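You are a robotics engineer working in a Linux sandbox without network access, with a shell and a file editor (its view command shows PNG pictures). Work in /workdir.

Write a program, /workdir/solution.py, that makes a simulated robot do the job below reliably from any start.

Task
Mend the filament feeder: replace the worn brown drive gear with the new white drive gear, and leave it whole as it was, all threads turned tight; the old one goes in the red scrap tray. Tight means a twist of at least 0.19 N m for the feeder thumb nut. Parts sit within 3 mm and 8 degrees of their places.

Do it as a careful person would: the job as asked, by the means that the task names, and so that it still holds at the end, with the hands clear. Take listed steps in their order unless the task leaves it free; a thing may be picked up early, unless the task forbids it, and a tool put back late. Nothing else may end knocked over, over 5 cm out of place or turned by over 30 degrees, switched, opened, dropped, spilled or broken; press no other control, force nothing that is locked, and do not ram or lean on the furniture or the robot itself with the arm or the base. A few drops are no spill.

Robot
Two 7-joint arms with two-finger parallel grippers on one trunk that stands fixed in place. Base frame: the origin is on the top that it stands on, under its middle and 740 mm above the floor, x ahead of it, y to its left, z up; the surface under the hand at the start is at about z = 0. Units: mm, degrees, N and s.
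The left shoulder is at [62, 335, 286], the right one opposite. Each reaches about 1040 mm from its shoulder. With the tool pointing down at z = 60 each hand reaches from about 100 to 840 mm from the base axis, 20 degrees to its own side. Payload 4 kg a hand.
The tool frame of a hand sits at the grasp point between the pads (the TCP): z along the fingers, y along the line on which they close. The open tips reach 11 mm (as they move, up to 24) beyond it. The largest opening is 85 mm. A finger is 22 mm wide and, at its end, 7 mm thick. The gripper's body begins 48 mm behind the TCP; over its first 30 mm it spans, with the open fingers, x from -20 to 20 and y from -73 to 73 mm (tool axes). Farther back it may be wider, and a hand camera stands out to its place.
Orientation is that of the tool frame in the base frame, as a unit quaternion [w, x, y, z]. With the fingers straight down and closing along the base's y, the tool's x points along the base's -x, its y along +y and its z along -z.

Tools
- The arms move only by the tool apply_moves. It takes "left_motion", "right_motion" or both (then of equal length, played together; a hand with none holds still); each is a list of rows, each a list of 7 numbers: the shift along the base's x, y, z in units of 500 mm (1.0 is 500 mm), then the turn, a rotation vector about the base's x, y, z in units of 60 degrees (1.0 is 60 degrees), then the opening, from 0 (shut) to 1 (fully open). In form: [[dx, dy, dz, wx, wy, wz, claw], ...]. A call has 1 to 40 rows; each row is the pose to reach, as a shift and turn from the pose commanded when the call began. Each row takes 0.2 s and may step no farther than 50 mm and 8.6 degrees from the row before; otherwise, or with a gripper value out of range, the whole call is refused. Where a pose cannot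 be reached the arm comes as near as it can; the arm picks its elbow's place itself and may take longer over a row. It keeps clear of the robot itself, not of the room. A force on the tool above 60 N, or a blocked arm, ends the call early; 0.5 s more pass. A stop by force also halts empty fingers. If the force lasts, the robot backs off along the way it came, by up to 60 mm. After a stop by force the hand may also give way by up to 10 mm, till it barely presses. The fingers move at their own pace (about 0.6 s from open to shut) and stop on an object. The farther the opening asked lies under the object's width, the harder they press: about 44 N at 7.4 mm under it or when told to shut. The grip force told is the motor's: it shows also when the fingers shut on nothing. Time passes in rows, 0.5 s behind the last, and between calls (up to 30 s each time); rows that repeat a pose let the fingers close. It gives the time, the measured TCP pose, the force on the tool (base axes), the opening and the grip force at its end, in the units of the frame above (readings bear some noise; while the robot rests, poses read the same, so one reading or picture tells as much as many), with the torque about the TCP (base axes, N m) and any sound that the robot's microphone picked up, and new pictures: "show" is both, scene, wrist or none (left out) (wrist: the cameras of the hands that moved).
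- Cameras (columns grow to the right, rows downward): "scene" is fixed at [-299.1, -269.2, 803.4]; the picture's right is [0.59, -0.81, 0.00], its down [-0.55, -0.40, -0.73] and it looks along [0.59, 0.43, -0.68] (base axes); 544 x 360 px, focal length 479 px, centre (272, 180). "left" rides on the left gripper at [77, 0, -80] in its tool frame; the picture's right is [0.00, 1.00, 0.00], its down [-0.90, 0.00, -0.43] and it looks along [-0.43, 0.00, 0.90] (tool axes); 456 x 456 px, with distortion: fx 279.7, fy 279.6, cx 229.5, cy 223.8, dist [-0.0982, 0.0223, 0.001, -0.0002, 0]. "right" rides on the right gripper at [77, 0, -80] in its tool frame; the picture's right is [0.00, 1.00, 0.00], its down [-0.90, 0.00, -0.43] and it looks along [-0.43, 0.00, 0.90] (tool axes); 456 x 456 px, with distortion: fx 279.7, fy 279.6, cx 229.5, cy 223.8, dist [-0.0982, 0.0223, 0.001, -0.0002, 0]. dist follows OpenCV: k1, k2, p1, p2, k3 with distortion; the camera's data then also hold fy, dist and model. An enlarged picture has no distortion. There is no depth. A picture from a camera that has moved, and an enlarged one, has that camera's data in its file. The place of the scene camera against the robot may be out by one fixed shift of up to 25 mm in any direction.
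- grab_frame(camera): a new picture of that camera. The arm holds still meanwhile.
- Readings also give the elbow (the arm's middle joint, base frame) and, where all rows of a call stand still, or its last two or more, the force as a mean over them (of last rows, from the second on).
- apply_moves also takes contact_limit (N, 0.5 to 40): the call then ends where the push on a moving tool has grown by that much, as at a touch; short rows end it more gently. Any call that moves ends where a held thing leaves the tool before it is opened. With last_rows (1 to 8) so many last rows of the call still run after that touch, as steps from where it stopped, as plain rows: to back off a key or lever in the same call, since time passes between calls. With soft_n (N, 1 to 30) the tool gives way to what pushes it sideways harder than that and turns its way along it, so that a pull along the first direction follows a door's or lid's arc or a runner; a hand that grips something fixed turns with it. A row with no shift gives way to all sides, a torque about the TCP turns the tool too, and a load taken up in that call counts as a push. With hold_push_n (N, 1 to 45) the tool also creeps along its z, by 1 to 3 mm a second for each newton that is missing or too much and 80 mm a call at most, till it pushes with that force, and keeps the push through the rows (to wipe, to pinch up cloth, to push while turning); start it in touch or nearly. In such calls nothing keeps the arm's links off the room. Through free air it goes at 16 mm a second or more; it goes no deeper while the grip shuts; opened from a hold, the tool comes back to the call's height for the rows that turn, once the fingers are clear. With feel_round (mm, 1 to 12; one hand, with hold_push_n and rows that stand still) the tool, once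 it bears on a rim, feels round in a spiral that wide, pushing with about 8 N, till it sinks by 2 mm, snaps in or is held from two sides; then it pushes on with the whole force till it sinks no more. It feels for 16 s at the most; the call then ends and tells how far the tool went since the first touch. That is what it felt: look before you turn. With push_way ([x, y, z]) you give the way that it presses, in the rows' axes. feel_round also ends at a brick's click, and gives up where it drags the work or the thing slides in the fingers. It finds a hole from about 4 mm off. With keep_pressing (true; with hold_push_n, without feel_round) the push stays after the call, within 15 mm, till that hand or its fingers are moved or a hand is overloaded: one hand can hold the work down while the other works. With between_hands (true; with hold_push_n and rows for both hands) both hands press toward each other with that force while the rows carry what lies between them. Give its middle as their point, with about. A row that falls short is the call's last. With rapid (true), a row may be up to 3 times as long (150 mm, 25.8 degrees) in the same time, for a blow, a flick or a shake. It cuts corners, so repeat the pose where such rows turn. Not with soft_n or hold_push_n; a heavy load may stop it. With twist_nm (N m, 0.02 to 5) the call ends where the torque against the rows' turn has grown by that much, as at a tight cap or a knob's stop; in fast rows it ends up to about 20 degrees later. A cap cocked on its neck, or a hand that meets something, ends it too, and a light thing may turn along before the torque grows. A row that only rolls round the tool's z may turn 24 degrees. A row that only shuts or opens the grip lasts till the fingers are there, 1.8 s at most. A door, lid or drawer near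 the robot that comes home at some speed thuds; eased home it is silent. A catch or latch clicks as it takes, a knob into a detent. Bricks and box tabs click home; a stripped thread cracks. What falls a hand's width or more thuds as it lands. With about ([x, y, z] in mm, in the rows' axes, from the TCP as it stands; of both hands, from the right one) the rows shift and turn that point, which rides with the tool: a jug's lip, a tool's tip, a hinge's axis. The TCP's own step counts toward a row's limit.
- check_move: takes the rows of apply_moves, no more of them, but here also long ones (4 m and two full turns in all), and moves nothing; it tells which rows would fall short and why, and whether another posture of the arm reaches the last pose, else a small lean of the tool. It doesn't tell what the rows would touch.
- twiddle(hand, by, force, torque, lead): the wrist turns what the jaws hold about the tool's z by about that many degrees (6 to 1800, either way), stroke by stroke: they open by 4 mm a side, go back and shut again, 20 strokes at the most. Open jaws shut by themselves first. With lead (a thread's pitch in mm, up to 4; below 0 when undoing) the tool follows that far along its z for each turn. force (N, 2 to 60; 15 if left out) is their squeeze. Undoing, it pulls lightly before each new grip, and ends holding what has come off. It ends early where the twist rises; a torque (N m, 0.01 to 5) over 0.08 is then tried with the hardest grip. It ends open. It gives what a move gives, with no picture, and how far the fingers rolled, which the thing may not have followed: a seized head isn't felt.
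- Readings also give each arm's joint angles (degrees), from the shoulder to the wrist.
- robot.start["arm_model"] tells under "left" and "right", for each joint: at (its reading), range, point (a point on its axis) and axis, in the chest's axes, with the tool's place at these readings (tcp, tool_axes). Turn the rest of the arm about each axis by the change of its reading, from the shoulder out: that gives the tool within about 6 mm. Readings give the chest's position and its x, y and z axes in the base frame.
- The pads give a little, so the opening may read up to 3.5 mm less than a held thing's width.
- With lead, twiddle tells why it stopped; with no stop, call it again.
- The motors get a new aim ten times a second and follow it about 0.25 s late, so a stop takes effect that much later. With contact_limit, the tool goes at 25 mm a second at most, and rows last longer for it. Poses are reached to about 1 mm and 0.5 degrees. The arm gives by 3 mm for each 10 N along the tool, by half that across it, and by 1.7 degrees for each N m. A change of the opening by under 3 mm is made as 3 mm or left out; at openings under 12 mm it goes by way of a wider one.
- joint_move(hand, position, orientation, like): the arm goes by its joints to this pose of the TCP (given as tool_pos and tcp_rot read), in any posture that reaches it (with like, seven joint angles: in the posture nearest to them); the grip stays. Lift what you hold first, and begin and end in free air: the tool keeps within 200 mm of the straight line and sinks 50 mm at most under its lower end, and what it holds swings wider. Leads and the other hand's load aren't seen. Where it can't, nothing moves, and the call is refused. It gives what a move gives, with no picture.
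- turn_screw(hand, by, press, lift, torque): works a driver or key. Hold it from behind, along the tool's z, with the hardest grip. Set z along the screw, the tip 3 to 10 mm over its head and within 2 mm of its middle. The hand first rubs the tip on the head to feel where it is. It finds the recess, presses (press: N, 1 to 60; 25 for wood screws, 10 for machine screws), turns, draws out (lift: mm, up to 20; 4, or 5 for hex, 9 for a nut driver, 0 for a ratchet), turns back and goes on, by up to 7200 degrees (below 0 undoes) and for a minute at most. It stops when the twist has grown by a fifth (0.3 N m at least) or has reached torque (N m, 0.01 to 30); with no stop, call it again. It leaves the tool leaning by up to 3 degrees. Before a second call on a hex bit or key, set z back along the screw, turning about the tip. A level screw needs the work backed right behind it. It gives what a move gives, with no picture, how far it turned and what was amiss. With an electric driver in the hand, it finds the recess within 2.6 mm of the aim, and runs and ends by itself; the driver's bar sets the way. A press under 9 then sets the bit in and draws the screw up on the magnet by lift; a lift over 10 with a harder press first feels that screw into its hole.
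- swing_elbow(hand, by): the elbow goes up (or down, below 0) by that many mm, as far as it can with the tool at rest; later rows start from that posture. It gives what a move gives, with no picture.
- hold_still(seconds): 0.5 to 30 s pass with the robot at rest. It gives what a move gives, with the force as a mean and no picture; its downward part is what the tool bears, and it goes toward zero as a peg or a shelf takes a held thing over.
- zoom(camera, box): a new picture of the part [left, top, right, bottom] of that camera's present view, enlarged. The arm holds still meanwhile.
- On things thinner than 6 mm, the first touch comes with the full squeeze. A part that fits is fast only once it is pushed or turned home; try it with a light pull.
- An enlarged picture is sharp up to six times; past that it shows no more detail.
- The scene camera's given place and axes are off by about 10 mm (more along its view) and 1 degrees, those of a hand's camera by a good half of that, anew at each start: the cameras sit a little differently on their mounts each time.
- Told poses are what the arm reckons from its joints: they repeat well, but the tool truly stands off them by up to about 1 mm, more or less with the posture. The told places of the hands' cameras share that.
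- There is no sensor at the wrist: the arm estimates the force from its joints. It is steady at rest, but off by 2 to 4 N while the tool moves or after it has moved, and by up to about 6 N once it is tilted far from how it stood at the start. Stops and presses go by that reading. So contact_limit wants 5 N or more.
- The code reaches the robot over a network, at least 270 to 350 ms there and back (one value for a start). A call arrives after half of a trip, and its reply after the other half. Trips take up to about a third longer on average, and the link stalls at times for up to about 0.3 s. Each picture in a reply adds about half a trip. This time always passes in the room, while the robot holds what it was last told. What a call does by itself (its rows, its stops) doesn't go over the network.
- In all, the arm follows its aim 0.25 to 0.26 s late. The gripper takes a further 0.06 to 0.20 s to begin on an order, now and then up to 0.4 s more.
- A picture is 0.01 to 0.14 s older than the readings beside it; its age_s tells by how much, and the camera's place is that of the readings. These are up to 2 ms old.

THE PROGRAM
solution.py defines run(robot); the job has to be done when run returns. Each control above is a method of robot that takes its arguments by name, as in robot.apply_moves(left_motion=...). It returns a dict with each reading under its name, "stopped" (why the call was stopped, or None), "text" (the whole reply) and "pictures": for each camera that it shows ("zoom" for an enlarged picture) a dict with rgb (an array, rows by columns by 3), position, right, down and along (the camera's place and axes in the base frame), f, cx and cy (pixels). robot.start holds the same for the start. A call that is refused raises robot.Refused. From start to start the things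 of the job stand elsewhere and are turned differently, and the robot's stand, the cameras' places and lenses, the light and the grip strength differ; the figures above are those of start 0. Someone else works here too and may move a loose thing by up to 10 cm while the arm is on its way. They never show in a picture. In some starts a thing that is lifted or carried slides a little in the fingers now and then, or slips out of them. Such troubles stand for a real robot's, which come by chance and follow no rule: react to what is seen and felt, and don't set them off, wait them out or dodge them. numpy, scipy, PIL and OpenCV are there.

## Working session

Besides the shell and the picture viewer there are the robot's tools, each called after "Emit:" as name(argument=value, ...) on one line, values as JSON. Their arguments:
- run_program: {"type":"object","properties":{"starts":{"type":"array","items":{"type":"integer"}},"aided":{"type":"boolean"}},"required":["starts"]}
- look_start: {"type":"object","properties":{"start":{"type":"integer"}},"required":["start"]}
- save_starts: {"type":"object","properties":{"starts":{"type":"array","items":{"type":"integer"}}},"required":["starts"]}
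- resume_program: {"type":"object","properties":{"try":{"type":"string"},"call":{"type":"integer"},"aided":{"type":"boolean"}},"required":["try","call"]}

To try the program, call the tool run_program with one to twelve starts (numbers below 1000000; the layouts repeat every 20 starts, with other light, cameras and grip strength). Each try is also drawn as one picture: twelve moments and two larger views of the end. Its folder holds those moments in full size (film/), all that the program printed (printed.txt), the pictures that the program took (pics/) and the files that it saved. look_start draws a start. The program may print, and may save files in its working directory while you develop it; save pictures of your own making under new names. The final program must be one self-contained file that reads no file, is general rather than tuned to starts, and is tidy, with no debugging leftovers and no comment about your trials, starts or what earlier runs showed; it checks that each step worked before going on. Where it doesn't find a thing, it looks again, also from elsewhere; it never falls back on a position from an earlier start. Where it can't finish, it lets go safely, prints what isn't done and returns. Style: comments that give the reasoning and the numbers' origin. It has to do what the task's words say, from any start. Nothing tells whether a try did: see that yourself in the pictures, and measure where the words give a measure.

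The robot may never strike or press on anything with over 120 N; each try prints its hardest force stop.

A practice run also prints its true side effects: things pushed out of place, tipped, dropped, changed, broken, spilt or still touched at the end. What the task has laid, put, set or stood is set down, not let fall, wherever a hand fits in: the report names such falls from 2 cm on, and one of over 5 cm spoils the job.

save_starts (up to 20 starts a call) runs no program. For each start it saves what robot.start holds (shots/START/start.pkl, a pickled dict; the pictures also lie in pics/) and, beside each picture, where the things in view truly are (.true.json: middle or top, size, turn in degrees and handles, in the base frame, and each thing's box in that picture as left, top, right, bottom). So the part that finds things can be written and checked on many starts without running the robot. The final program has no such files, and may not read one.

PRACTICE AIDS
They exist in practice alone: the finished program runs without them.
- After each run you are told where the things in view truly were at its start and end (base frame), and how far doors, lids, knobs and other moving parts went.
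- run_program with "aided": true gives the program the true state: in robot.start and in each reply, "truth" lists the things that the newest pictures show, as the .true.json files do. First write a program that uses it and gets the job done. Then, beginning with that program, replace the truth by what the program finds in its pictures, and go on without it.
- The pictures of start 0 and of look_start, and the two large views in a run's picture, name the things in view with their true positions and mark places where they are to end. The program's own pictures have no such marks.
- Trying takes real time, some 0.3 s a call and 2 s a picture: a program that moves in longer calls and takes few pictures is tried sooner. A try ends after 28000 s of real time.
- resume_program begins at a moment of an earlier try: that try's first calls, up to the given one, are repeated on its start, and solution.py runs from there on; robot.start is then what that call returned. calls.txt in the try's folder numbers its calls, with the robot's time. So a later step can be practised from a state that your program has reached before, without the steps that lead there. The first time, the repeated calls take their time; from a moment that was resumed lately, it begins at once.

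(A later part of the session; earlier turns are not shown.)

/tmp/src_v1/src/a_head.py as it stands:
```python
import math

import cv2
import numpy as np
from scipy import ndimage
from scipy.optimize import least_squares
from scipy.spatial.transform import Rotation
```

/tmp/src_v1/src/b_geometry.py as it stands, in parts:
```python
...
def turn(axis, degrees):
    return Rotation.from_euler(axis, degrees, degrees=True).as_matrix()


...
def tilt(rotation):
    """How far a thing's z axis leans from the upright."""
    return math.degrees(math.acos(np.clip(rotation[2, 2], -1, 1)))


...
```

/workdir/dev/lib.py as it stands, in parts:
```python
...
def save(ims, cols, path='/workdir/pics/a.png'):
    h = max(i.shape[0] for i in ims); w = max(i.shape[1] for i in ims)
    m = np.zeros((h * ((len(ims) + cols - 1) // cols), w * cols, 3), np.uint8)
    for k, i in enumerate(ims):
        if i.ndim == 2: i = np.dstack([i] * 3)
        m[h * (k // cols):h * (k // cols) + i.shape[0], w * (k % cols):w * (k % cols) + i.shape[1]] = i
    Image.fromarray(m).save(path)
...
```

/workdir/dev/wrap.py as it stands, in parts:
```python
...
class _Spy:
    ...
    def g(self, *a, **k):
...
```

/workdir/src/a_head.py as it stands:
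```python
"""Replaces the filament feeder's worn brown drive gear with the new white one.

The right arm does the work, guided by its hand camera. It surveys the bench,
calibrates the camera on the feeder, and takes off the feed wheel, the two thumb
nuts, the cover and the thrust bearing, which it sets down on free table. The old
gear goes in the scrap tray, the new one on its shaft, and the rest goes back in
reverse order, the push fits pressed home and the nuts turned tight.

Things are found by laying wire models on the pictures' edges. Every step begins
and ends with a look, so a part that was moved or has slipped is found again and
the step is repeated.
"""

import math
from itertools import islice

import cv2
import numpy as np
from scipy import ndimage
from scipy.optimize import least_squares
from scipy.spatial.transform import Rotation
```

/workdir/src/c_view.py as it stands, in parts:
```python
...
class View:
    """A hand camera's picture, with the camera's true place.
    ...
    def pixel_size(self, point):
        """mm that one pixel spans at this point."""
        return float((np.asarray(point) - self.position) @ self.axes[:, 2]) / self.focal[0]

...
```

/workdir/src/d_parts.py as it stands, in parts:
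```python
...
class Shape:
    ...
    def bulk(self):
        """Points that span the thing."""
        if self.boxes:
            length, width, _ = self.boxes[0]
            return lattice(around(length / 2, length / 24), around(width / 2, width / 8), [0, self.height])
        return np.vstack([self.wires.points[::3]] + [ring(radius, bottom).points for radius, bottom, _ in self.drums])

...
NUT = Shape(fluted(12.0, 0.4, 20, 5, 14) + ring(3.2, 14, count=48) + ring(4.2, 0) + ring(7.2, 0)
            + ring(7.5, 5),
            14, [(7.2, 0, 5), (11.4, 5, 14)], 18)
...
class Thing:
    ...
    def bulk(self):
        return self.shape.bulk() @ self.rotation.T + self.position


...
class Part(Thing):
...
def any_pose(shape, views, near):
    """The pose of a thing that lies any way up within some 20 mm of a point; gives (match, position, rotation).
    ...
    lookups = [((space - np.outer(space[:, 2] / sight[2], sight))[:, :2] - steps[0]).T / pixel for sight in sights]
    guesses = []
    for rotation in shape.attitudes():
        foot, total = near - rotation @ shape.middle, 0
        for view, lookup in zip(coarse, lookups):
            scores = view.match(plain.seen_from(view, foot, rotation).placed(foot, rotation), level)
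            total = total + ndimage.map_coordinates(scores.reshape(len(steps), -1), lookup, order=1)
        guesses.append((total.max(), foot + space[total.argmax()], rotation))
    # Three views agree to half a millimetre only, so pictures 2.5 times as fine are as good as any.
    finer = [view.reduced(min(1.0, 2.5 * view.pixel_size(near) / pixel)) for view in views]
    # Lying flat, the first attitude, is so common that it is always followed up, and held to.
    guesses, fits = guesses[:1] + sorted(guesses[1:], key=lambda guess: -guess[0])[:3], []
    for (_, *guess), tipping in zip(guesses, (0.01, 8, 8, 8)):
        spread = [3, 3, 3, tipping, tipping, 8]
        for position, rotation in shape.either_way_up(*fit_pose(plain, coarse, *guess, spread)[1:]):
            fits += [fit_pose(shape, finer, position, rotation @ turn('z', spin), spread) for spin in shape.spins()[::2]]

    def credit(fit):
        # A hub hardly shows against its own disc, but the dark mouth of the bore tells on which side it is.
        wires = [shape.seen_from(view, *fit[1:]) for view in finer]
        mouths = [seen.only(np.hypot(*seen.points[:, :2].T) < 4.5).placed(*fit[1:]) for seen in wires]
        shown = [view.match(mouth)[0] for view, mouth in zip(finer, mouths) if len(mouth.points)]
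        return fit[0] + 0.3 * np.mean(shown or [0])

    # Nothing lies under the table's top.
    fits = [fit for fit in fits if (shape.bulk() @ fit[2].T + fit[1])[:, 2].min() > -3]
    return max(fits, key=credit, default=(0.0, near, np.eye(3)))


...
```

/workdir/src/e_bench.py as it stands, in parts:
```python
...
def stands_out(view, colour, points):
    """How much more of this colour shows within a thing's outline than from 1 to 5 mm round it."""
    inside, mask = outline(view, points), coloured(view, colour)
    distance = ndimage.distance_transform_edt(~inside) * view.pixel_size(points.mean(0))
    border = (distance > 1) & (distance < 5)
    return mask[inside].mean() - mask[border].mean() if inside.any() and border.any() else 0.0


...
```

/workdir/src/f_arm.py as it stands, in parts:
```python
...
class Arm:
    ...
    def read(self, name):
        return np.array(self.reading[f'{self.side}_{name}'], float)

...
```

```bash
cd /workdir && grep -v "check:" runs/029_start189/log.txt | grep -E "accept|see_lying|TROUBLE|any_pose" | cut -c1-190 | sed -n 18,75p; cat dev/anyset.py dev/anyfit.py; ls -la --time-style=full-iso runs/029_start189/log.txt runs/029_start185/log.txt runs/029_start190/log.txt solution.py
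```

```text
  567.5 c229         = accept False thumb nut by the wheel m0.21 mid [482.56, -123.01, 14.89] R(h-1.4 t180.0) TRUE [([482.0, -126.0, 13.0], -177.0, 90), ([235.0, 128.0, 86.0], -90.0, 0)]
  567.5 c229       see_lying thumb nut by the wheel [408.0, -164.0, 0.0]
  595.0 c242         any_pose 5.2s near [408.0, -164.0, 7.0]
  595.0 c242         = accept False thumb nut by the wheel m-0.00 mid [408.35, -172.09, 18.84] R(h-110.0 t87.6) TRUE [([482.0, -126.0, 13.0], -177.0, 90), ([235.0, 128.0, 86.0], -90.0, 0)]
  595.0 c242       see_lying thumb nut by the wheel [408.0, -222.0, 0.0]
  622.5 c255         any_pose 5.6s near [408.0, -222.0, 7.0]
  622.5 c255         = accept False thumb nut by the wheel m0.01 mid [408.39, -204.44, 19.59] R(h-122.7 t87.7) TRUE [([482.0, -126.0, 13.0], -177.0, 90), ([235.0, 128.0, 86.0], -90.0, 0)]
  622.5 c255       see_lying thumb nut by the wheel [408.0, -196.0, 0.0]
  650.2 c268         any_pose 5.2s near [408.0, -196.0, 7.0]
  650.2 c268         = accept False thumb nut by the wheel m0.01 mid [408.26, -189.17, 12.37] R(h-106.8 t87.8) TRUE [([482.0, -126.0, 13.0], -177.0, 90), ([235.0, 128.0, 86.0], -90.0, 0)]
  689.1 c293       see_lying thumb nut by the wheel [370.0, -130.0, 0.0]
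  712.0 c306         any_pose 5.2s near [370.0, -130.0, 7.0]
  712.0 c306         = accept False thumb nut by the wheel m-0.00 mid [385.12, -138.39, 12.35] R(h167.7 t89.2) TRUE [([482.0, -126.0, 13.0], -177.0, 90), ([235.0, 128.0, 86.0], -90.0, 0)]
  712.0 c306       see_lying thumb nut by the wheel [750.0, -408.0, 0.0]
  712.0 c306         TROUBLE the hand has no room there or does not reach
  712.0 c306         TROUBLE the hand has no room there or does not reach
  712.0 c306         TROUBLE the hand has no room there or does not reach
  712.0 c306       see_lying thumb nut by the wheel [56.0, 12.0, 0.0]
  741.8 c324         any_pose 5.8s near [56.0, 12.0, 7.0]
  741.8 c324         = accept False thumb nut by the wheel m-0.12 mid [35.11, 26.54, 10.11] R(h-147.8 t44.5) TRUE [([482.0, -126.0, 13.0], -177.0, 90), ([235.0, 128.0, 86.0], -90.0, 0)]
  741.8 c324       see_lying thumb nut by the wheel [114.0, -316.0, 0.0]
  741.8 c334         TROUBLE the hand has no room there or does not reach
  741.8 c344         TROUBLE the hand has no room there or does not reach
  741.8 c354         TROUBLE the hand has no room there or does not reach
  792.5 c380       see_lying thumb nut by the wheel [134.0, 152.0, 0.0]
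  820.4 c395         any_pose 5.8s near [134.0, 152.0, 7.0]
  820.4 c395         = accept False thumb nut by the wheel m-0.16 mid [121.22, 164.91, 8.72] R(h-167.9 t16.1) TRUE [([482.0, -126.0, 13.0], -177.0, 90), ([235.0, 128.0, 86.0], -90.0, 0)]
  820.4 c395       see_lying thumb nut by the wheel [-92.0, -610.0, 0.0]
  820.4 c439         TROUBLE the hand has no room there or does not reach
  820.4 c483         TROUBLE the hand has no room there or does not reach
  820.4 c527         TROUBLE the hand has no room there or does not reach
  820.4 c527       see_lying thumb nut by the wheel [-92.0, 210.0, 0.0]
  899.5 c540         any_pose 5.1s near [-92.0, 210.0, 7.0]
  899.5 c540         = accept False thumb nut by the wheel m-0.27 mid [-92.0, 210.0, 14.0] R(h0.0 t0.0) TRUE [([482.0, -126.0, 13.0], -177.0, 90), ([235.0, 128.0, 86.0], -90.0, 0)]
  899.5 c540       see_lying thumb nut by the wheel [116.0, -332.0, 0.0]
  908.0 c552         TROUBLE the hand has no room there or does not reach
  908.0 c563         TROUBLE the hand has no room there or does not reach
  908.0 c574         TROUBLE the hand has no room there or does not reach
  908.0 c574     TROUBLE the thumb nut by the wheel was not found
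  959.3 c602       see_lying thumb nut by the wheel [484.0, -126.0, 0.0]
  983.5 c616         any_pose 5.2s near [484.0, -126.0, 7.0]
  983.5 c616         = accept False thumb nut by the wheel m0.21 mid [482.69, -122.79, 15.32] R(h-5.7 t180.0) TRUE [([482.0, -126.0, 13.0], -177.0, 90), ([235.0, 128.0, 86.0], -90.0, 0)]
  983.5 c616       see_lying thumb nut by the wheel [750.0, -406.0, 0.0]
  983.5 c616         TROUBLE the hand has no room there or does not reach
  983.5 c616         TROUBLE the hand has no room there or does not reach
  983.5 c616         TROUBLE the hand has no room there or does not reach
  983.5 c616       see_lying thumb nut by the wheel [54.0, 16.0, 0.0]
 1013.8 c634         any_pose 5.7s near [54.0, 16.0, 7.0]
 1013.8 c634         = accept False thumb nut by the wheel m-0.08 mid [32.23, 25.57, 10.23] R(h-166.5 t45.6) TRUE [([482.0, -126.0, 13.0], -177.0, 90), ([235.0, 128.0, 86.0], -90.0, 0)]
 1013.8 c634       see_lying thumb nut by the wheel [116.0, -326.0, 0.0]
 1036.8 c650         TROUBLE the right hand stays 42 mm and 34 degrees short of its aim
 1036.8 c661         TROUBLE the hand has no room there or does not reach
 1036.8 c672         TROUBLE the hand has no room there or does not reach
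 1082.8 c696       see_lying thumb nut by the wheel [136.0, 158.0, 0.0]
 1109.4 c710         any_pose 4.6s near [136.0, 158.0, 7.0]
 1109.4 c710         = accept False thumb nut by the wheel m-0.14 mid [122.02, 165.66, 9.1] R(h-150.2 t20.9) TRUE [([482.0, -126.0, 13.0], -177.0, 90), ([235.0, 128.0, 86.0], -90.0, 0)]
 1109.4 c710       see_lying thumb nut by the wheel [-92.0, -612.0, 0.0]
 1109.4 c754         TROUBLE the hand has no room there or does not reach
import pickle, glob, numpy as np, sys
KEY={'GEAR':'drive gear','WHEEL':'wheel','NUT':'nut','BEARING':'bearing','COVER':'cover','TRAY':'tray'}
pos,neg=[],[]
for f in sorted(glob.glob('/workdir/runs/*/any.pkl')):
    run=f.split('/')[-2]
    A=pickle.load(open(f,'rb'))
    if not A: continue
    P=pickle.load(open(f.replace('any','pics'),'rb'))
    seen=[]
    for n,shape,views,near,truth in A:
        T=[t for m,p,tr in P if n-14<=m<=n and tr for t in tr if KEY[shape] in t['name'] and 'centre' in t]
        T=[t for t in T if np.linalg.norm(np.array(t['centre'])-near)<45]
        key=(shape,*np.round(near/10), T[-1]['tilt'] if T else None)
        if key in seen: continue
        seen.append(key)
        (pos if T else neg).append((run,n,shape,views,near,T[-1] if T else None))
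pickle.dump((pos,neg),open('/tmp/anyset.pkl','wb'))

print(len(pos),len(neg))
import pickle, sys, numpy as np, multiprocessing as mp
exec(''.join(open('/workdir/src/'+f).read() for f in ('a_head.py','b_geometry.py','c_view.py','d_parts.py','e_bench.py')))
pos,neg=pickle.load(open('/tmp/anyset.pkl','rb'))
def one(c):
    run,n,shape,views,near,t=c
    return any_pose(globals()[shape],[View(p,m) for p,m in views],near)
cv2.setNumThreads(1)
with mp.Pool(2) as P: pickle.dump(P.map(one,pos+neg),open('/tmp/anyfit.pkl','wb'))
-rw-r--r-- 1 agent agent  31662 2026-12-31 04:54:47.113143097 +0000 runs/029_start185/log.txt
-rw-r--r-- 1 agent agent 237444 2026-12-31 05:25:20.829220440 +0000 runs/029_start189/log.txt
-rw-r--r-- 1 agent agent  31439 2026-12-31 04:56:16.441146865 +0000 runs/029_start190/log.txt
-rw-r--r-- 1 agent agent 100028 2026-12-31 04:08:40.649026413 +0000 solution.py
```

```bash
cd /workdir && cat src/c_view.py && cat src/e_bench.py | sed -n 1,132p && cat dev/show.py
```

```text
# ---------------------------------------------------------------------------
# Pictures
# ---------------------------------------------------------------------------

def sample(image, pixels):
    """Bilinear values at pixel places [..., 2]; zero outside the picture."""
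    flat = pixels.reshape(-1, 2).astype(np.float32)
    count = len(flat)
    flat = np.vstack([flat, np.zeros((-count % 1024, 2), np.float32)]).reshape(-1, 1024, 2)
    values = cv2.remap(image, flat, None, cv2.INTER_LINEAR)
    return values.reshape(-1, *image.shape[2:])[:count].reshape(*pixels.shape[:-1], *image.shape[2:])


class View:
    """A hand camera's picture, with the camera's true place.

    `mount` is the camera's error on its mount, in its own axes: a shift in mm
    and a rotation vector in degrees.
    """

    def __init__(self, picture, mount):
        self.picture = picture
        self.rgb = np.ascontiguousarray(picture['rgb'])
        self.told_axes = np.column_stack([picture['right'], picture['down'], picture['along']])
        self.focal = np.array([picture['f'], picture.get('fy', picture['f'])])
        # The camera data count from a pixel's corner, arrays from its middle.
        self.centre = np.array([picture['cx'], picture['cy']]) - 0.5
        self.lens = picture.get('dist')
        self._tensor = None
        self.remount(mount)

    def remount(self, mount):
        self.mount = mount
        self.axes = self.told_axes @ from_vector(mount[3:6])
        self.position = np.asarray(self.picture['position']) + self.told_axes @ mount[:3]

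    def reduced(self, scale):
        """This view with fewer pixels."""
        rgb = cv2.resize(self.rgb, None, fx=scale, fy=scale, interpolation=cv2.INTER_AREA)
        lengths = {key: scale * self.picture[key] for key in ('f', 'fy', 'cx', 'cy') if key in self.picture}
        return View(dict(self.picture, rgb=rgb, **lengths), self.mount)

    def project(self, points):
        local = (np.asarray(points, float) - self.position) @ self.axes
        flat = local[..., :2] / np.maximum(local[..., 2:], 1.0)
        if self.lens is not None:
            k1, k2, p1, p2, k3 = self.lens
            x, y = flat[..., 0], flat[..., 1]
            r2 = np.minimum(x * x + y * y, 4.0)
            radial = 1 + r2 * (k1 + r2 * (k2 + r2 * k3))
            flat = np.stack([x * radial + 2 * p1 * x * y + p2 * (r2 + 2 * x * x),
                             y * radial + p1 * (r2 + 2 * y * y) + 2 * p2 * x * y], -1)
        return flat * self.focal + self.centre

    def inside(self, pixels, margin=2):
        rows, columns = self.rgb.shape[:2]
        return ((pixels >= margin) & (pixels <= [columns - 1 - margin, rows - 1 - margin])).all(-1)

    def pixel_size(self, point):
        """mm that one pixel spans at this point."""
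        return float((np.asarray(point) - self.position) @ self.axes[:, 2]) / self.focal[0]

    def trace(self, edges):
        """Where a wire model lies in the picture, and its normals there."""
        pixels = self.project(edges.points)
        along = self.project(edges.points + 0.1 * edges.tangents) - pixels
        along /= np.linalg.norm(along, axis=1, keepdims=True) + 1e-9
        return pixels, np.c_[-along[:, 1], along[:, 0]]

    def gradients(self):
        """Each colour's slope to the right and downward, in grey levels a pixel."""
        # The root evens out the contrast of black and of white parts.
        image = cv2.GaussianBlur(16 * np.sqrt(self.rgb.astype(np.float32) + 8), (0, 0), 0.8)
        return cv2.Sobel(image, cv2.CV_32F, 1, 0, scale=1 / 8), cv2.Sobel(image, cv2.CV_32F, 0, 1, scale=1 / 8)

    def edge_strength(self, pixels, normals):
        """The colour slope across `normals` less the slope along them."""
        if self._tensor is None:
            dx, dy = self.gradients()
            self._tensor = np.dstack([(dx * dx).mean(2), (dx * dy).mean(2), (dy * dy).mean(2)])
        xx, xy, yy = np.moveaxis(sample(self._tensor, pixels), -1, 0)
        nx, ny = normals[..., 0], normals[..., 1]
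        across = np.maximum(xx * nx * nx + 2 * xy * nx * ny + yy * ny * ny, 0)
        return np.maximum(np.sqrt(across) - np.sqrt(np.maximum(xx + yy - across, 0)), 0)

    def match(self, edges, shifts=np.zeros((1, 3))):
        """How well a wire model lies on edges, from 0 to 1, at each of these shifts."""
        _, normals = self.trace(edges)
        scores = []
        for part in np.array_split(shifts, 1 + len(shifts) // 2000):
            strength = self.edge_strength(self.project(edges.points + part[:, None]), normals)
            # Saturation keeps a few strong edges from outvoting a whole faint outline.
            scores.append((strength / (strength + 4.0)).mean(1))
        return np.concatenate(scores)

    def search(self, edges, reach):
        """The level shift, within `reach` mm, that lays a wire model best on the picture."""
        step = 1.4 * self.pixel_size(edges.points.mean(0))
        shifts = lattice(around(reach, step), around(reach, step), [0])
        return shifts[self.match(edges, shifts).argmax()]

    def nearest_edges(self, edges, window):
        """For each model point the edge within `window` pixels: place, normal and weight."""
        pixels, normals = self.trace(edges)
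        offsets = np.arange(-window, window + 0.01, 0.25)
        strength = self.edge_strength(pixels[:, None] + offsets[:, None] * normals[:, None], normals[:, None])
        strength = ndimage.gaussian_filter1d(strength, 1.5, axis=1, mode='nearest')
        best = strength.argmax(1)
        peak = strength[np.arange(len(best)), best]
        found = (best > 0) & (best < len(offsets) - 1) & self.inside(pixels)
        return pixels + offsets[best, None] * normals, normals, found * peak / (peak + 4.0)


def fit_edges(model, start, spread, windows=(4, 3, 2, 2)):
    """Least-squares fit of wire models to pictures.

    `model(values)` gives a list of (view, edges). `spread` says how far each
    value is likely to lie from `start`; it only holds those values that the
    pictures leave open.
    """
    start = np.array(start, float)
    values = start.copy()
    for window in windows:
        targets = [view.nearest_edges(edges, window) for view, edges in model(values)]

        def misses(trial):
            parts = [weight * ((view.project(edges.points) - place) * normal).sum(1)
                     for (view, edges), (place, normal, weight) in zip(model(trial), targets)]
            return np.concatenate(parts + [(trial - start) / spread])

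        values = least_squares(misses, values, loss='soft_l1', f_scale=0.4, max_nfev=12).x
    return values


# ---------------------------------------------------------------------------
# The bench from above: colours, free table, and how high things stand
# ---------------------------------------------------------------------------

class Grid:
    """Level cells over a part of the bench: rows along x, columns along y."""

    def __init__(self, low, high, step):
        self.low, self.step = np.array(low[:2], float), step
        xs, ys = (np.arange(low[k], high[k] + step / 2, step) for k in range(2))
        self.shape = (len(xs), len(ys))
        self.cells = lattice(xs, ys, [0]).reshape(*self.shape, 3)

    def index(self, points):
        cell = np.rint((np.asarray(points)[..., :2] - self.low) / self.step).astype(int)
        return tuple(np.clip(cell[..., k], 0, self.shape[k] - 1) for k in range(2))

    def flatten(self, view, image, z):
        """An image of this view as it would look from straight above, for things at height z (one for all cells, or one each)."""
        return sample(image, view.project(self.cells + np.multiply.outer(z, UP)))

    def disc(self, centre, radius):
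        return np.hypot(self.cells[..., 0] - centre[0], self.cells[..., 1] - centre[1]) <= radius

    def box(self, centre, angle, length, width):
        local = (self.cells - at_height(centre, 0)) @ turn('z', angle)
        return (abs(local[..., 0]) <= length / 2) & (abs(local[..., 1]) <= width / 2)


# All that the arm can get at in front of the robot, and a hand's width round it.
BENCH = Grid((-100, -620), (760, 620), 2.0)
# Over the leaflet on its stand (266 mm), the tallest thing on the bench.
TALL = 280
# Higher than the hand gets.
WALL = 2000

# Hue and its tolerance (degrees), least and most saturation. The bounds leave
# room for the light's colour cast.
HUES = {'red': (-3, 14, 0.5, 1.0), 'orange': (19, 10, 0.55, 1.0), 'yellow': (44, 12, 0.45, 1.0),
        'brown': (27, 12, 0.33, 0.68), 'dark red': (0, 18, 0.35, 1.0)}


def coloured(view, colour):
    """For each pixel, from 0 to 1, whether it has this colour."""
    hue, saturation, value = np.moveaxis(cv2.cvtColor(view.rgb.astype(np.float32) / 255, cv2.COLOR_RGB2HSV), -1, 0)
    if colour in HUES:
        middle, spread, least, most = HUES[colour]
        return ((abs(wrap(hue - middle)) <= spread) & (saturation >= least) & (saturation <= most)
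                & (value > 0.15)).astype(np.float32)
    # Black and white go by the grey table, which fills most of any picture's lighter half.
    share = value / np.percentile(value, 65)
    ramp = (share - 0.95) / 0.3 if colour == 'white' else (0.75 - share) / 0.25
    return (np.clip(ramp, 0, 1) * (saturation < 0.35)).astype(np.float32)


def outline(view, points):
    """The pixels that a convex thing with these points covers."""
    mask, pixels = np.zeros(view.rgb.shape[:2], np.uint8), view.project(points)
    if view.inside(pixels).any():
        cv2.fillConvexPoly(mask, cv2.convexHull(np.rint(pixels).astype(np.int32)), 1)
    return mask > 0


def stands_out(view, colour, points):
    """How much more of this colour shows within a thing's outline than from 1 to 5 mm round it."""
    inside, mask = outline(view, points), coloured(view, colour)
    distance = ndimage.distance_transform_edt(~inside) * view.pixel_size(points.mean(0))
    border = (distance > 1) & (distance < 5)
    return mask[inside].mean() - mask[border].mean() if inside.any() and border.any() else 0.0


def bare_table(view):
    """The pixels that show table: the largest stretch that no sharp edge crosses."""
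    dx, dy = view.gradients()
    slope = np.sqrt((dx * dx + dy * dy).mean(2))
    # The table's grain and the camera's noise set the median; outlines stand well over it.
    floor = max(0.7, np.median(slope))
    labels, _ = ndimage.label(slope > 2.6 * floor, np.ones((3, 3)))
    edges = np.isin(labels, labels[slope > 5.5 * floor])
    # Edges are widened by 5 pixels to seal their gaps, and the table then gets 4 of them back.
    labels, _ = ndimage.label(ndimage.distance_transform_edt(~edges) > 5)
    table = labels == 1 + np.bincount(labels.ravel())[1:].argmax()
    return (ndimage.distance_transform_edt(~table) <= 4).astype(np.float32)


def carve(views):
    """How high anything can stand in each cell of the bench.

    Where a view sees table through a point in the air, that point is empty. What
    no view has seen through counts as tall.
    """
    coarse = Grid(BENCH.low, BENCH.cells[-1, -1], 2 * BENCH.step)
    tables = [bare_table(view) for view in views]
    heights = np.full(coarse.shape, TALL, np.float32)
    unseen = np.ones(coarse.shape, bool)
    for z in range(0, TALL, 10):
        points = coarse.cells[unseen] + z * UP
        votes = np.sum([sample(table, view.project(points)) > 0.5 for view, table in zip(views, tables)], 0)
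        # One view alone may miss a flat grey thing, so bare table takes two.
        empty = votes >= (2 if z == 0 else 1)
        heights[coarse.index(points[empty])] = z
        unseen[coarse.index(points[empty])] = False
    return heights[coarse.index(BENCH.cells)]


def rectangles(view, colour, z, length, width):
    """Centre and heading of each patch of this colour that has about this size at height z."""
    mask = BENCH.flatten(view, coloured(view, colour), z) > 0.5
    # Closing bridges what stands on the patch, such as the wheel on the cover.
    labels, _ = ndimage.label(cv2.morphologyEx(mask.astype(np.uint8), cv2.MORPH_CLOSE, np.ones((7, 7))))
    for label in np.flatnonzero(np.bincount(labels.ravel())[1:] * BENCH.step ** 2 > 0.4 * length * width) + 1:
        centre, sides, angle = cv2.minAreaRect(BENCH.cells[labels == label][:, :2].astype(np.float32))
        # A seen side wall makes a patch larger, a blurred rim smaller.
        if -14 < max(sides) - length < 24 and -10 < min(sides) - width < 28:
            yield at_height(centre, 0), angle + (90 if sides[1] > sides[0] else 0)


def patches(views, masks, radius, z, weights):
    """Places, the likeliest first, where a patch of this radius stands out in the views' masks at the cells' heights z."""
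    size, scores = radius / BENCH.step, []
    for view, mask in zip(views, masks):
        mask = BENCH.flatten(view, mask, z) * weights
        # Blurred by half its radius, even an oblong has one peak, at its middle.
        inner, outer = (cv2.GaussianBlur(mask, (0, 0), share * size, borderType=cv2.BORDER_CONSTANT)
                        for share in (0.5, 1.0))
        scores.append(np.maximum(inner - outer, 0))
    # Two views must agree where there are two, which fades what lies at other heights.
    score = np.sort(scores, 0)[-2:].mean(0)
    peaks = (score == ndimage.maximum_filter(score, round(2 * size))) & (score > 0.04)
    return (BENCH.cells[peaks] + np.outer(z[peaks], UP))[np.argsort(-score[peaks])]
# show.py RUN:CALL:SHAPE:x,y,z:heading ...  overlays a model on the zoom picture of that call
import pickle, sys, re, cv2, numpy as np
exec(''.join(open('/workdir/src/'+f).read() for f in ('a_head.py','b_geometry.py','c_view.py','d_parts.py','e_bench.py')))
SH={'nut':NUT,'gear c':COVER,'drive':GEAR,'wheel':WHEEL,'bearing':BEARING,'tray':TRAY}
def case(run,call):
    log=open('/workdir/runs/%s/log.txt'%run).read().split('\n'); mount=None
    for l in log:
        m=re.search(r'calibrate True mount (\[.*?\])',l)
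        if m: mount=np.array(eval(m[1]))
        m=re.search(r' m0 (-?[\d.]+)',l)
        if m: mount[0]=float(m[1])
        m=re.search(r'c0*%d +. accept \w+ (.*?) m([\d.]+) mid (\[.*?\]) R\(h(-?[\d.]+)'%call,l)
        if m: break
    shape=[v for k,v in SH.items() if k in m[1]][0]
    P=pickle.load(open('/workdir/runs/%s/pics.pkl'%run,'rb'))
    pic=[p for n,p,t in P if n==call][0]; v=View(list(pic.values())[0],mount)
    return shape,v,np.array(eval(m[3]))-shape.middle,turn('z',float(m[4])),float(m[2])
if __name__=='__main__':
    tiles=[]
    for a in sys.argv[1:]:
        run,call=a.split(':'); shape,v,p,R,m=case(run,int(call))
        im=cv2.resize((255*(v.rgb/255.)**0.6).astype('uint8'),(456,456)); raw=im.copy()
        w=shape.seen_from(v,p,R).placed(p,R); px,nm=v.trace(w); s=v.edge_strength(px,nm); s=s/(s+4)
        for q,k in zip(px*456/v.rgb.shape[0],s): cv2.circle(im,tuple(int(round(x)) for x in q),1,(int(255*(1-k)),int(255*k),0),-1)
        print(a,m,s.mean(),len(s),v.rgb.shape,v.pixel_size(p)); tiles.append(np.vstack([raw,im]))
    cv2.imwrite('/workdir/pics/a.png',np.hstack(tiles)[...,::-1])
```

```bash
cd /workdir && python3 dev/anyset.py && cat > /tmp/v189.py <<'E'
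import pickle, sys, numpy as np
exec(''.join(open('/workdir/src/'+f).read() for f in ('a_head.py','b_geometry.py','c_view.py','d_parts.py','e_bench.py')))
from PIL import Image
A=pickle.load(open('/workdir/runs/029_start189/any.pkl','rb'))
n,shape,views,near,truth=A[2]
V=[View(p,m) for p,m in views]
ims=[]
R=turn('z',-177)
for v,(p,m) in zip(V,views):
    im=p['rgb'].copy(); print(im.shape, v.position, v.pixel_size(near))
    ims.append(im)
Image.fromarray(np.hstack(ims)).save('/tmp/v.png')
E
python3 /tmp/v189.py
```

```text
58 181
(456, 456, 3) [483.53658498 -61.82056932 168.05954687] 0.16499678319980499
(456, 456, 3) [ 539.85571401 -158.76767442  168.55960274] 0.16560678191932934
(456, 456, 3) [ 418.820796   -128.29043441  168.26564179] 0.1654738115837309
```

View /tmp/v.png

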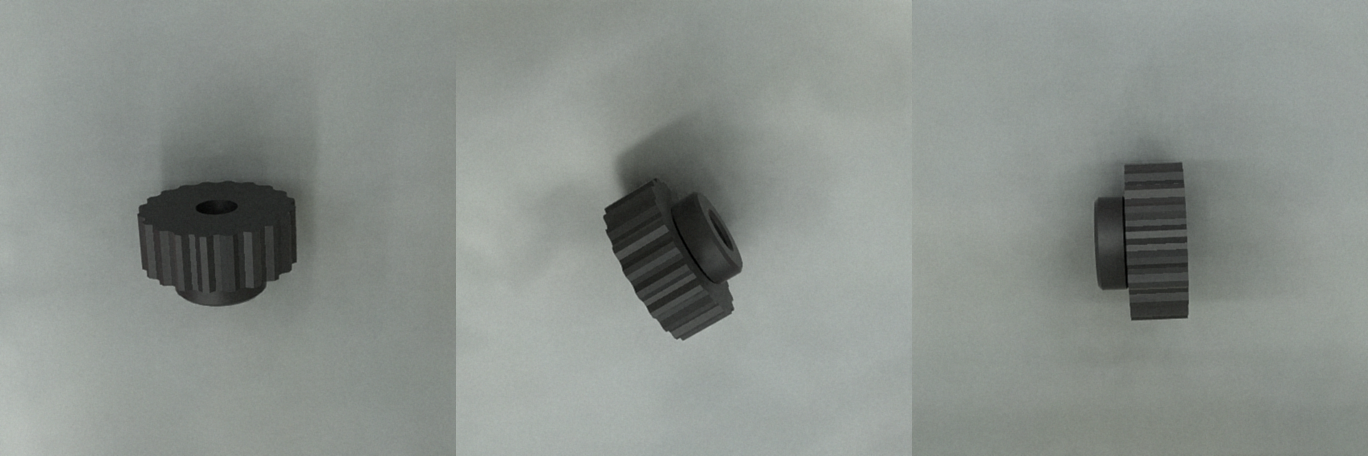

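```bash
cd /workdir && cat > /tmp/d189.py <<'E'
import pickle, sys, numpy as np
src=''.join(open('/workdir/src/'+f).read() for f in ('a_head.py','b_geometry.py','c_view.py','d_parts.py','e_bench.py'))
src=src.replace("    # Three views agree to half a millimetre only","    for g in sorted(guesses,key=lambda g:-g[0])[:14]: print('guess %.2f'%g[0], (g[1]+g[2]@shape.middle).round(1), g[2][:,2].round(2))\n    # Three views agree to half a millimetre only")
src=src.replace("    # Nothing lies under the table's top.","    for f in fits: print('fit %.2f %.2f'%(f[0],credit(f)), (f[1]+f[2]@shape.middle).round(1), f[2][:,2].round(2), 'low %.1f'%(shape.bulk() @ f[2].T + f[1])[:, 2].min(), 'so %.2f'%np.mean([stands_out(v,'black',shape.bulk() @ f[2].T + f[1]) for v in views]))\n    # Nothing lies under the table's top.")
exec(src)
A=pickle.load(open('/workdir/runs/029_start189/any.pkl','rb'))
n,shape,views,near,truth=A[2]
V=[View(p,m) for p,m in views]
print([t for t in truth if 'nut' in t['name']])
print(any_pose(NUT,V,near))
E
python3 /tmp/d189.py; cat dev/anyfeat.py; nproc
```

```text
[{'name': 'feeder thumb nut', 'centre': [482.0, -126.0, 13.0], 'size': [25.0, 25.0, 14.0], 'yaw': -177.0, 'tilt': 90, 'foot_top_z': [-4.0, 29.0]}, {'name': 'feeder thumb nut', 'centre': [235.0, 128.0, 86.0], 'size': [25.0, 25.0, 14.0], 'yaw': -90.0, 'tilt': 0, 'foot_top_z': [79.0, 93.0]}]
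guess 1.72 [ 485.  -128.1    3.9] [-0.25  0.43  0.87]
guess 1.64 [ 483.  -128.1    5.5] [0.   0.5  0.87]
guess 1.62 [ 483.  -126.    11.7] [0.07 0.7  0.71]
guess 1.62 [ 483. -125.    7.] [0. 0. 1.]
guess 1.61 [ 481.9 -127.     7. ] [0.25 0.43 0.87]
guess 1.61 [ 483. -126.    7.] [0.13 0.22 0.97]
guess 1.61 [ 484.  -127.     3.9] [-0.13  0.22  0.97]
guess 1.60 [ 483. -125.    7.] [ 0.13 -0.22  0.97]
guess 1.59 [ 481.9 -125.     7. ] [0.26 0.   0.97]
guess 1.56 [ 483.  -126.    13.2] [-0.07  0.96  0.26]
guess 1.56 [ 480.9 -126.    10.1] [0.32 0.63 0.71]
guess 1.56 [ 484.  -125.     2.4] [-0.13 -0.22  0.97]
guess 1.55 [ 485.  -127.     0.8] [-0.26  0.    0.97]
guess 1.54 [ 485. -126.    7.] [-0.43  0.25  0.87]
fit 0.27 0.34 [ 482.5 -122.6   10.4] [0. 0. 1.] low 3.4 so 0.65
fit 0.28 0.35 [ 482.8 -122.8   10.1] [-0.  0.  1.] low 3.1 so 0.66
fit 0.29 0.36 [ 482.5 -122.6   10.5] [0. 0. 1.] low 3.5 so 0.65
fit 0.28 0.36 [ 482.6 -123.    14.9] [ 0.  0. -1.] low 7.9 so 0.67
fit 0.28 0.36 [ 482.6 -122.9   15.1] [-0.  0. -1.] low 8.1 so 0.66
fit 0.27 0.36 [ 482.7 -123.3   14.9] [-0.  0. -1.] low 7.9 so 0.67
fit 0.29 0.35 [ 484.1 -128.2    4.4] [-0.08  0.47  0.88] low -5.1 so 0.70
fit 0.26 0.31 [ 483.7 -128.2    4. ] [-0.07  0.48  0.88] low -5.6 so 0.70
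fit 0.28 0.33 [ 484.1 -128.4    3.7] [-0.11  0.49  0.87] low -5.9 so 0.70
fit 0.29 0.36 [ 483.9 -126.     8. ] [ 0.1  -0.5  -0.86] low -4.3 so 0.70
fit 0.29 0.36 [ 483.5 -125.7    7.7] [ 0.07 -0.48 -0.87] low -4.4 so 0.71
fit 0.30 0.36 [ 483.7 -125.9    8.1] [ 0.07 -0.51 -0.86] low -4.3 so 0.71
fit 0.30 0.35 [ 482.5 -128.3    3.9] [0.01 0.48 0.88] low -5.7 so 0.69
fit 0.30 0.36 [ 482.9 -128.2    4.4] [0.04 0.47 0.88] low -5.2 so 0.70
fit 0.26 0.31 [ 482.9 -128.1    4.1] [-0.02  0.47  0.88] low -5.4 so 0.70
fit 0.30 0.36 [ 483.3 -125.7    7.6] [ 0.02 -0.49 -0.87] low -4.6 so 0.70
fit 0.30 0.36 [ 483.3 -125.8    8.2] [-0.   -0.5  -0.87] low -4.0 so 0.70
fit 0.30 0.37 [ 483.2 -125.8    8.2] [ 0.01 -0.5  -0.87] low -4.0 so 0.70
fit 0.25 0.32 [ 482.2 -124.2   12. ] [0.08 0.5  0.86] low 2.3 so 0.66
fit 0.24 0.31 [ 482.1 -123.9   12. ] [0.1  0.47 0.88] low 2.4 so 0.66
fit 0.26 0.32 [ 482.1 -124.2   12.1] [0.1  0.51 0.85] low 2.3 so 0.66
fit 0.19 0.21 [ 482.7 -121.9   16.3] [-0.08 -0.49 -0.87] low 4.1 so 0.67
fit 0.17 0.20 [ 482.7 -121.7   16.9] [-0.11 -0.44 -0.89] low 5.0 so 0.65
fit 0.17 0.20 [ 482.8 -122.    16.1] [-0.07 -0.45 -0.89] low 4.3 so 0.67
(0.27673211888525856, array([ 482.56203507, -123.00812515,   21.88807939]), array([[ 9.99685864e-01, -2.50633883e-02,  4.52350920e-07],
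       [-2.50633883e-02, -9.99685864e-01,  1.39248095e-06],
       [ 4.17308529e-07, -1.40338097e-06, -1.00000000e+00]]))
import pickle, sys, numpy as np
exec(''.join(open('/workdir/src/'+f).read() for f in ('a_head.py','b_geometry.py','c_view.py','d_parts.py','e_bench.py')))
pos,neg=pickle.load(open('/tmp/anyset.pkl','rb')); fits=pickle.load(open('/tmp/anyfit.pkl','rb'))
def feats(shape,col,views,p,R):
    out=[]
    for v in views:
        m=np.zeros(v.rgb.shape[:2],np.uint8)
        cv2.fillConvexPoly(m,cv2.convexHull(np.rint(v.project(shape.bulk()@R.T+p)).astype(np.int32)),1)
        d=ndimage.distance_transform_edt(m==0)*v.pixel_size(p); ringm=(d>1)&(d<5); m=m>0
        if m.sum()<10: out.append([0,0,0,0]); continue
        c=coloured(v,col); b=bare_table(v)
        out.append([c[m].mean(),c[ringm].mean(),max(coloured(v,o)[m].mean() for o in ('orange','red','yellow','brown') if o!=col), (cv2.cvtColor(v.rgb,cv2.COLOR_RGB2HSV)[...,1]>90)[m].mean()])
    return np.mean(out,0)
rows=[]
for i,((run,n,name,views,near,t),(m,p,R)) in enumerate(zip(pos+neg,fits)):
    shape=globals()[name]; V=[View(a,b) for a,b in views]
    col={'NUT':'black','WHEEL':'yellow','BEARING':'dark red','COVER':'orange','TRAY':'red'}.get(name) or ('brown' if t and 'brown' in t['name'] else 'white')
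    if t is None and m<0.28: continue
    f=feats(shape,col,V,p,R)
    err=np.linalg.norm(p+R@shape.middle-t['centre']) if t else -1
    dt=abs(tilt(R)-t['tilt']) if t else 0
    if name=='BEARING' and t: dt=min(dt,abs(180-tilt(R)-t['tilt']))
    rows.append((name,t is None or err>4.5 or dt>20,m,'%s %3d %s %s m%.2f own %.2f ring %.2f foreign %.2f sat %.2f t%.0f err %.0f/%.0f'%(name[:3],i,run[-3:],'NEG' if t is None else 'BAD' if err>4.5 or dt>20 else '   ',m,*f,tilt(R),err,dt)))
for r in sorted(rows): print(r[3])
2
```

```bash
cd /workdir && cp -r src /tmp/src_029 && cat > dev/anytest.py <<'E'
# anytest.py [neg]: runs any_pose on all saved cases and lists the misses
import pickle, sys, time, numpy as np, multiprocessing as mp, inspect, os
D=os.environ.get('SRC','/workdir/src/')
exec(''.join(open(D+f).read() for f in ('a_head.py','b_geometry.py','c_view.py','d_parts.py','e_bench.py')))
pos,neg=pickle.load(open('/tmp/anyset.pkl','rb'))
def colour(name,t): return {'NUT':'black','WHEEL':'yellow','BEARING':'dark red','COVER':'orange','TRAY':'red'}.get(name) or ('brown' if t and 'brown' in t['name'] else 'white')
def one(c):
    run,n,name,views,near,t=c; shape=globals()[name]; V=[View(p,m) for p,m in views]; col=colour(name,t); t0=time.time()
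    if any_pose.__code__.co_argcount==3:
        m,p,R=any_pose(shape,V,near); m+=0.3*(np.mean([stands_out(v,col,shape.bulk()@R.T+p) for v in V])-0.9)
    else: m,p,R=any_pose(shape,col,V,near)
    err=np.linalg.norm(p+R@shape.middle-t['centre']) if t else -1
    dt=abs(tilt(R)-t['tilt']) if t else 0
    if name=='BEARING' and t: dt=min(dt,abs(180-tilt(R)-t['tilt']))
    return name,run,n,m,err,dt,tilt(R),t and t['tilt'],t and t['centre'][2],time.time()-t0,np.linalg.norm(np.array(t['centre'])-near) if t else 0
cv2.setNumThreads(1)
cases=neg[::int(sys.argv[2])] if sys.argv[1:2]==['neg'] else pos
with mp.Pool(2) as P: R=P.map(one,cases,1)
for r in sorted(R):
    if r[4]<0 and r[3]<0.2: continue
    print('%s %s c%d m%.2f err %.1f dt %.0f (t%.0f true %s z %s) %.1fs off %.0f'%(r[0][:4],*r[1:]),'BAD' if r[4]>4.5 or r[5]>15 else 'LOW' if r[3]<0.29 and r[4]>=0 else '')
E
OMP_NUM_THREADS=1 OPENBLAS_NUM_THREADS=1 python3 dev/anytest.py | tee /tmp/any_old.txt
```

```text
BEAR 027_start131 c830 m0.64 err 2.1 dt 0 (t180 true 180 z 4.0) 2.8s off 4 
BEAR 027_start135 c506 m0.61 err 1.9 dt 0 (t180 true 180 z 4.0) 4.1s off 3 
BEAR 027_start135 c708 m0.61 err 1.4 dt 0 (t180 true 180 z 4.0) 2.8s off 3 
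BEAR 027_start136 c859 m0.53 err 1.3 dt 0 (t0 true 0 z 4.0) 4.4s off 5 
COVE 027_start131 c978 m0.78 err 2.3 dt 2 (t7 true 9 z 9.0) 1.6s off 3 
GEAR 024_start120 c135 m0.50 err 1.2 dt 0 (t32 true 32 z 18.0) 1.9s off 2 
GEAR 024_start121 c102 m0.59 err 0.8 dt 0 (t0 true 0 z 16.0) 1.9s off 0 
GEAR 024_start123 c103 m0.47 err 1.8 dt 2 (t2 true 0 z 16.0) 2.0s off 0 
GEAR 024_start126 c108 m0.37 err 1.0 dt 1 (t31 true 32 z 18.0) 1.9s off 4 
GEAR 024_start127 c126 m0.51 err 1.5 dt 0 (t32 true 32 z 18.0) 1.9s off 2 
GEAR 024_start127 c161 m0.61 err 0.6 dt 0 (t0 true 0 z 16.0) 2.1s off 1 
GEAR 024_start129 c109 m0.56 err 0.3 dt 0 (t0 true 0 z 16.0) 1.8s off 1 
GEAR 027_start131 c881 m0.51 err 2.1 dt 1 (t179 true 180 z 16.0) 1.3s off 4 
GEAR 027_start131 c938 m0.53 err 2.5 dt 180 (t0 true 180 z 16.0) 1.9s off 4 BAD
GEAR 028_start173 c580 m0.59 err 2.9 dt 0 (t180 true 180 z 16.0) 2.0s off 16 
GEAR 028_start173 c628 m0.52 err 2.1 dt 1 (t179 true 180 z 16.0) 2.0s off 12 
GEAR 028_start173 c2071 m0.56 err 1.3 dt 1 (t179 true 180 z 16.0) 1.4s off 8 
NUT 024_start127 c309 m0.48 err 1.0 dt 0 (t180 true 180 z 7.0) 7.4s off 0 
NUT 024_start127 c416 m0.54 err 0.8 dt 1 (t1 true 0 z 86.0) 7.1s off 14 
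NUT 025_start145 c481 m0.42 err 2.2 dt 6 (t6 true 0 z 7.0) 7.3s off 2 
NUT 025_start145 c843 m0.54 err 2.7 dt 0 (t0 true 0 z 7.0) 7.3s off 3 
NUT 025_start165 c532 m0.58 err 1.8 dt 0 (t0 true 0 z 7.0) 7.2s off 1 
NUT 027_start130 c367 m0.49 err 0.3 dt 0 (t0 true 0 z 7.0) 7.1s off 1 
NUT 027_start131 c322 m0.50 err 1.6 dt 1 (t38 true 39 z 10.0) 7.2s off 7 
NUT 027_start131 c372 m0.58 err 1.8 dt 0 (t0 true 0 z 7.0) 7.3s off 1 
NUT 027_start132 c364 m0.57 err 1.8 dt 0 (t180 true 180 z 7.0) 7.8s off 2 
NUT 027_start132 c403 m0.61 err 1.5 dt 0 (t0 true 0 z 7.0) 7.4s off 1 
NUT 027_start133 c371 m0.52 err 0.8 dt 0 (t0 true 0 z 7.0) 7.2s off 1 
NUT 027_start134 c375 m0.57 err 1.0 dt 0 (t0 true 0 z 7.0) 7.5s off 2 
NUT 027_start135 c547 m0.35 err 0.8 dt 4 (t4 true 0 z 41.0) 7.1s off 2 
NUT 027_start136 c386 m0.21 err 3.2 dt 68 (t158 true 90 z 13.0) 7.4s off 6 BAD
NUT 027_start136 c471 m0.19 err 3.2 dt 67 (t157 true 90 z 13.0) 7.6s off 6 BAD
NUT 027_start136 c898 m0.34 err 1.1 dt 4 (t160 true 156 z 16.0) 7.9s off 10 
NUT 027_start136 c1238 m0.33 err 5.0 dt 132 (t24 true 156 z 16.0) 7.9s off 11 BAD
NUT 027_start138 c320 m0.58 err 1.0 dt 1 (t1 true 0 z 7.0) 7.9s off 2 
NUT 027_start138 c652 m0.57 err 1.0 dt 0 (t0 true 0 z 7.0) 7.9s off 1 
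NUT 028_start166 c196 m0.32 err 1.2 dt 0 (t180 true 180 z 7.0) 7.9s off 1 
NUT 028_start166 c548 m0.35 err 1.5 dt 10 (t170 true 180 z 7.0) 7.9s off 3 
NUT 029_start189 c151 m0.42 err 0.5 dt 0 (t180 true 180 z 7.0) 7.9s off 3 
NUT 029_start189 c229 m0.21 err 3.6 dt 90 (t180 true 90 z 13.0) 7.6s off 6 BAD
WHEE 024_start127 c230 m0.68 err 1.5 dt 2 (t178 true 180 z 10.0) 3.4s off 4 
WHEE 027_start130 c280 m0.60 err 0.9 dt 1 (t179 true 180 z 10.0) 3.5s off 2 
WHEE 027_start130 c324 m0.61 err 0.5 dt 0 (t0 true 0 z 10.0) 3.5s off 0 
WHEE 027_start131 c274 m0.61 err 0.7 dt 0 (t0 true 0 z 10.0) 3.7s off 1 
WHEE 027_start132 c279 m0.68 err 1.1 dt 0 (t180 true 180 z 10.0) 3.6s off 0 
WHEE 027_start132 c321 m0.62 err 1.8 dt 0 (t0 true 0 z 10.0) 3.5s off 2 
WHEE 027_start133 c286 m0.64 err 1.3 dt 0 (t180 true 180 z 10.0) 3.7s off 3 
WHEE 027_start133 c329 m0.57 err 1.0 dt 2 (t2 true 0 z 10.0) 3.6s off 1 
WHEE 027_start134 c292 m0.67 err 1.1 dt 1 (t179 true 180 z 10.0) 3.6s off 2 
WHEE 027_start134 c334 m0.57 err 0.7 dt 0 (t0 true 0 z 10.0) 3.6s off 1 
WHEE 027_start135 c306 m0.52 err 1.5 dt 1 (t179 true 180 z 10.0) 3.5s off 1 
WHEE 027_start135 c347 m0.42 err 1.4 dt 0 (t0 true 0 z 10.0) 3.6s off 1 
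WHEE 027_start135 c659 m0.51 err 1.2 dt 1 (t1 true 0 z 10.0) 2.5s off 2 
WHEE 027_start136 c301 m0.61 err 1.5 dt 0 (t180 true 180 z 10.0) 3.4s off 2 
WHEE 027_start136 c342 m0.57 err 0.8 dt 0 (t0 true 0 z 10.0) 3.6s off 1 
WHEE 027_start138 c691 m0.67 err 0.8 dt 0 (t180 true 180 z 10.0) 3.8s off 1 
WHEE 028_start171 c100 m0.60 err 2.5 dt 1 (t1 true 0 z 10.0) 3.9s off 0 
WHEE 028_start171 c524 m0.68 err 2.8 dt 3 (t177 true 180 z 10.0) 2.6s off 1 
```

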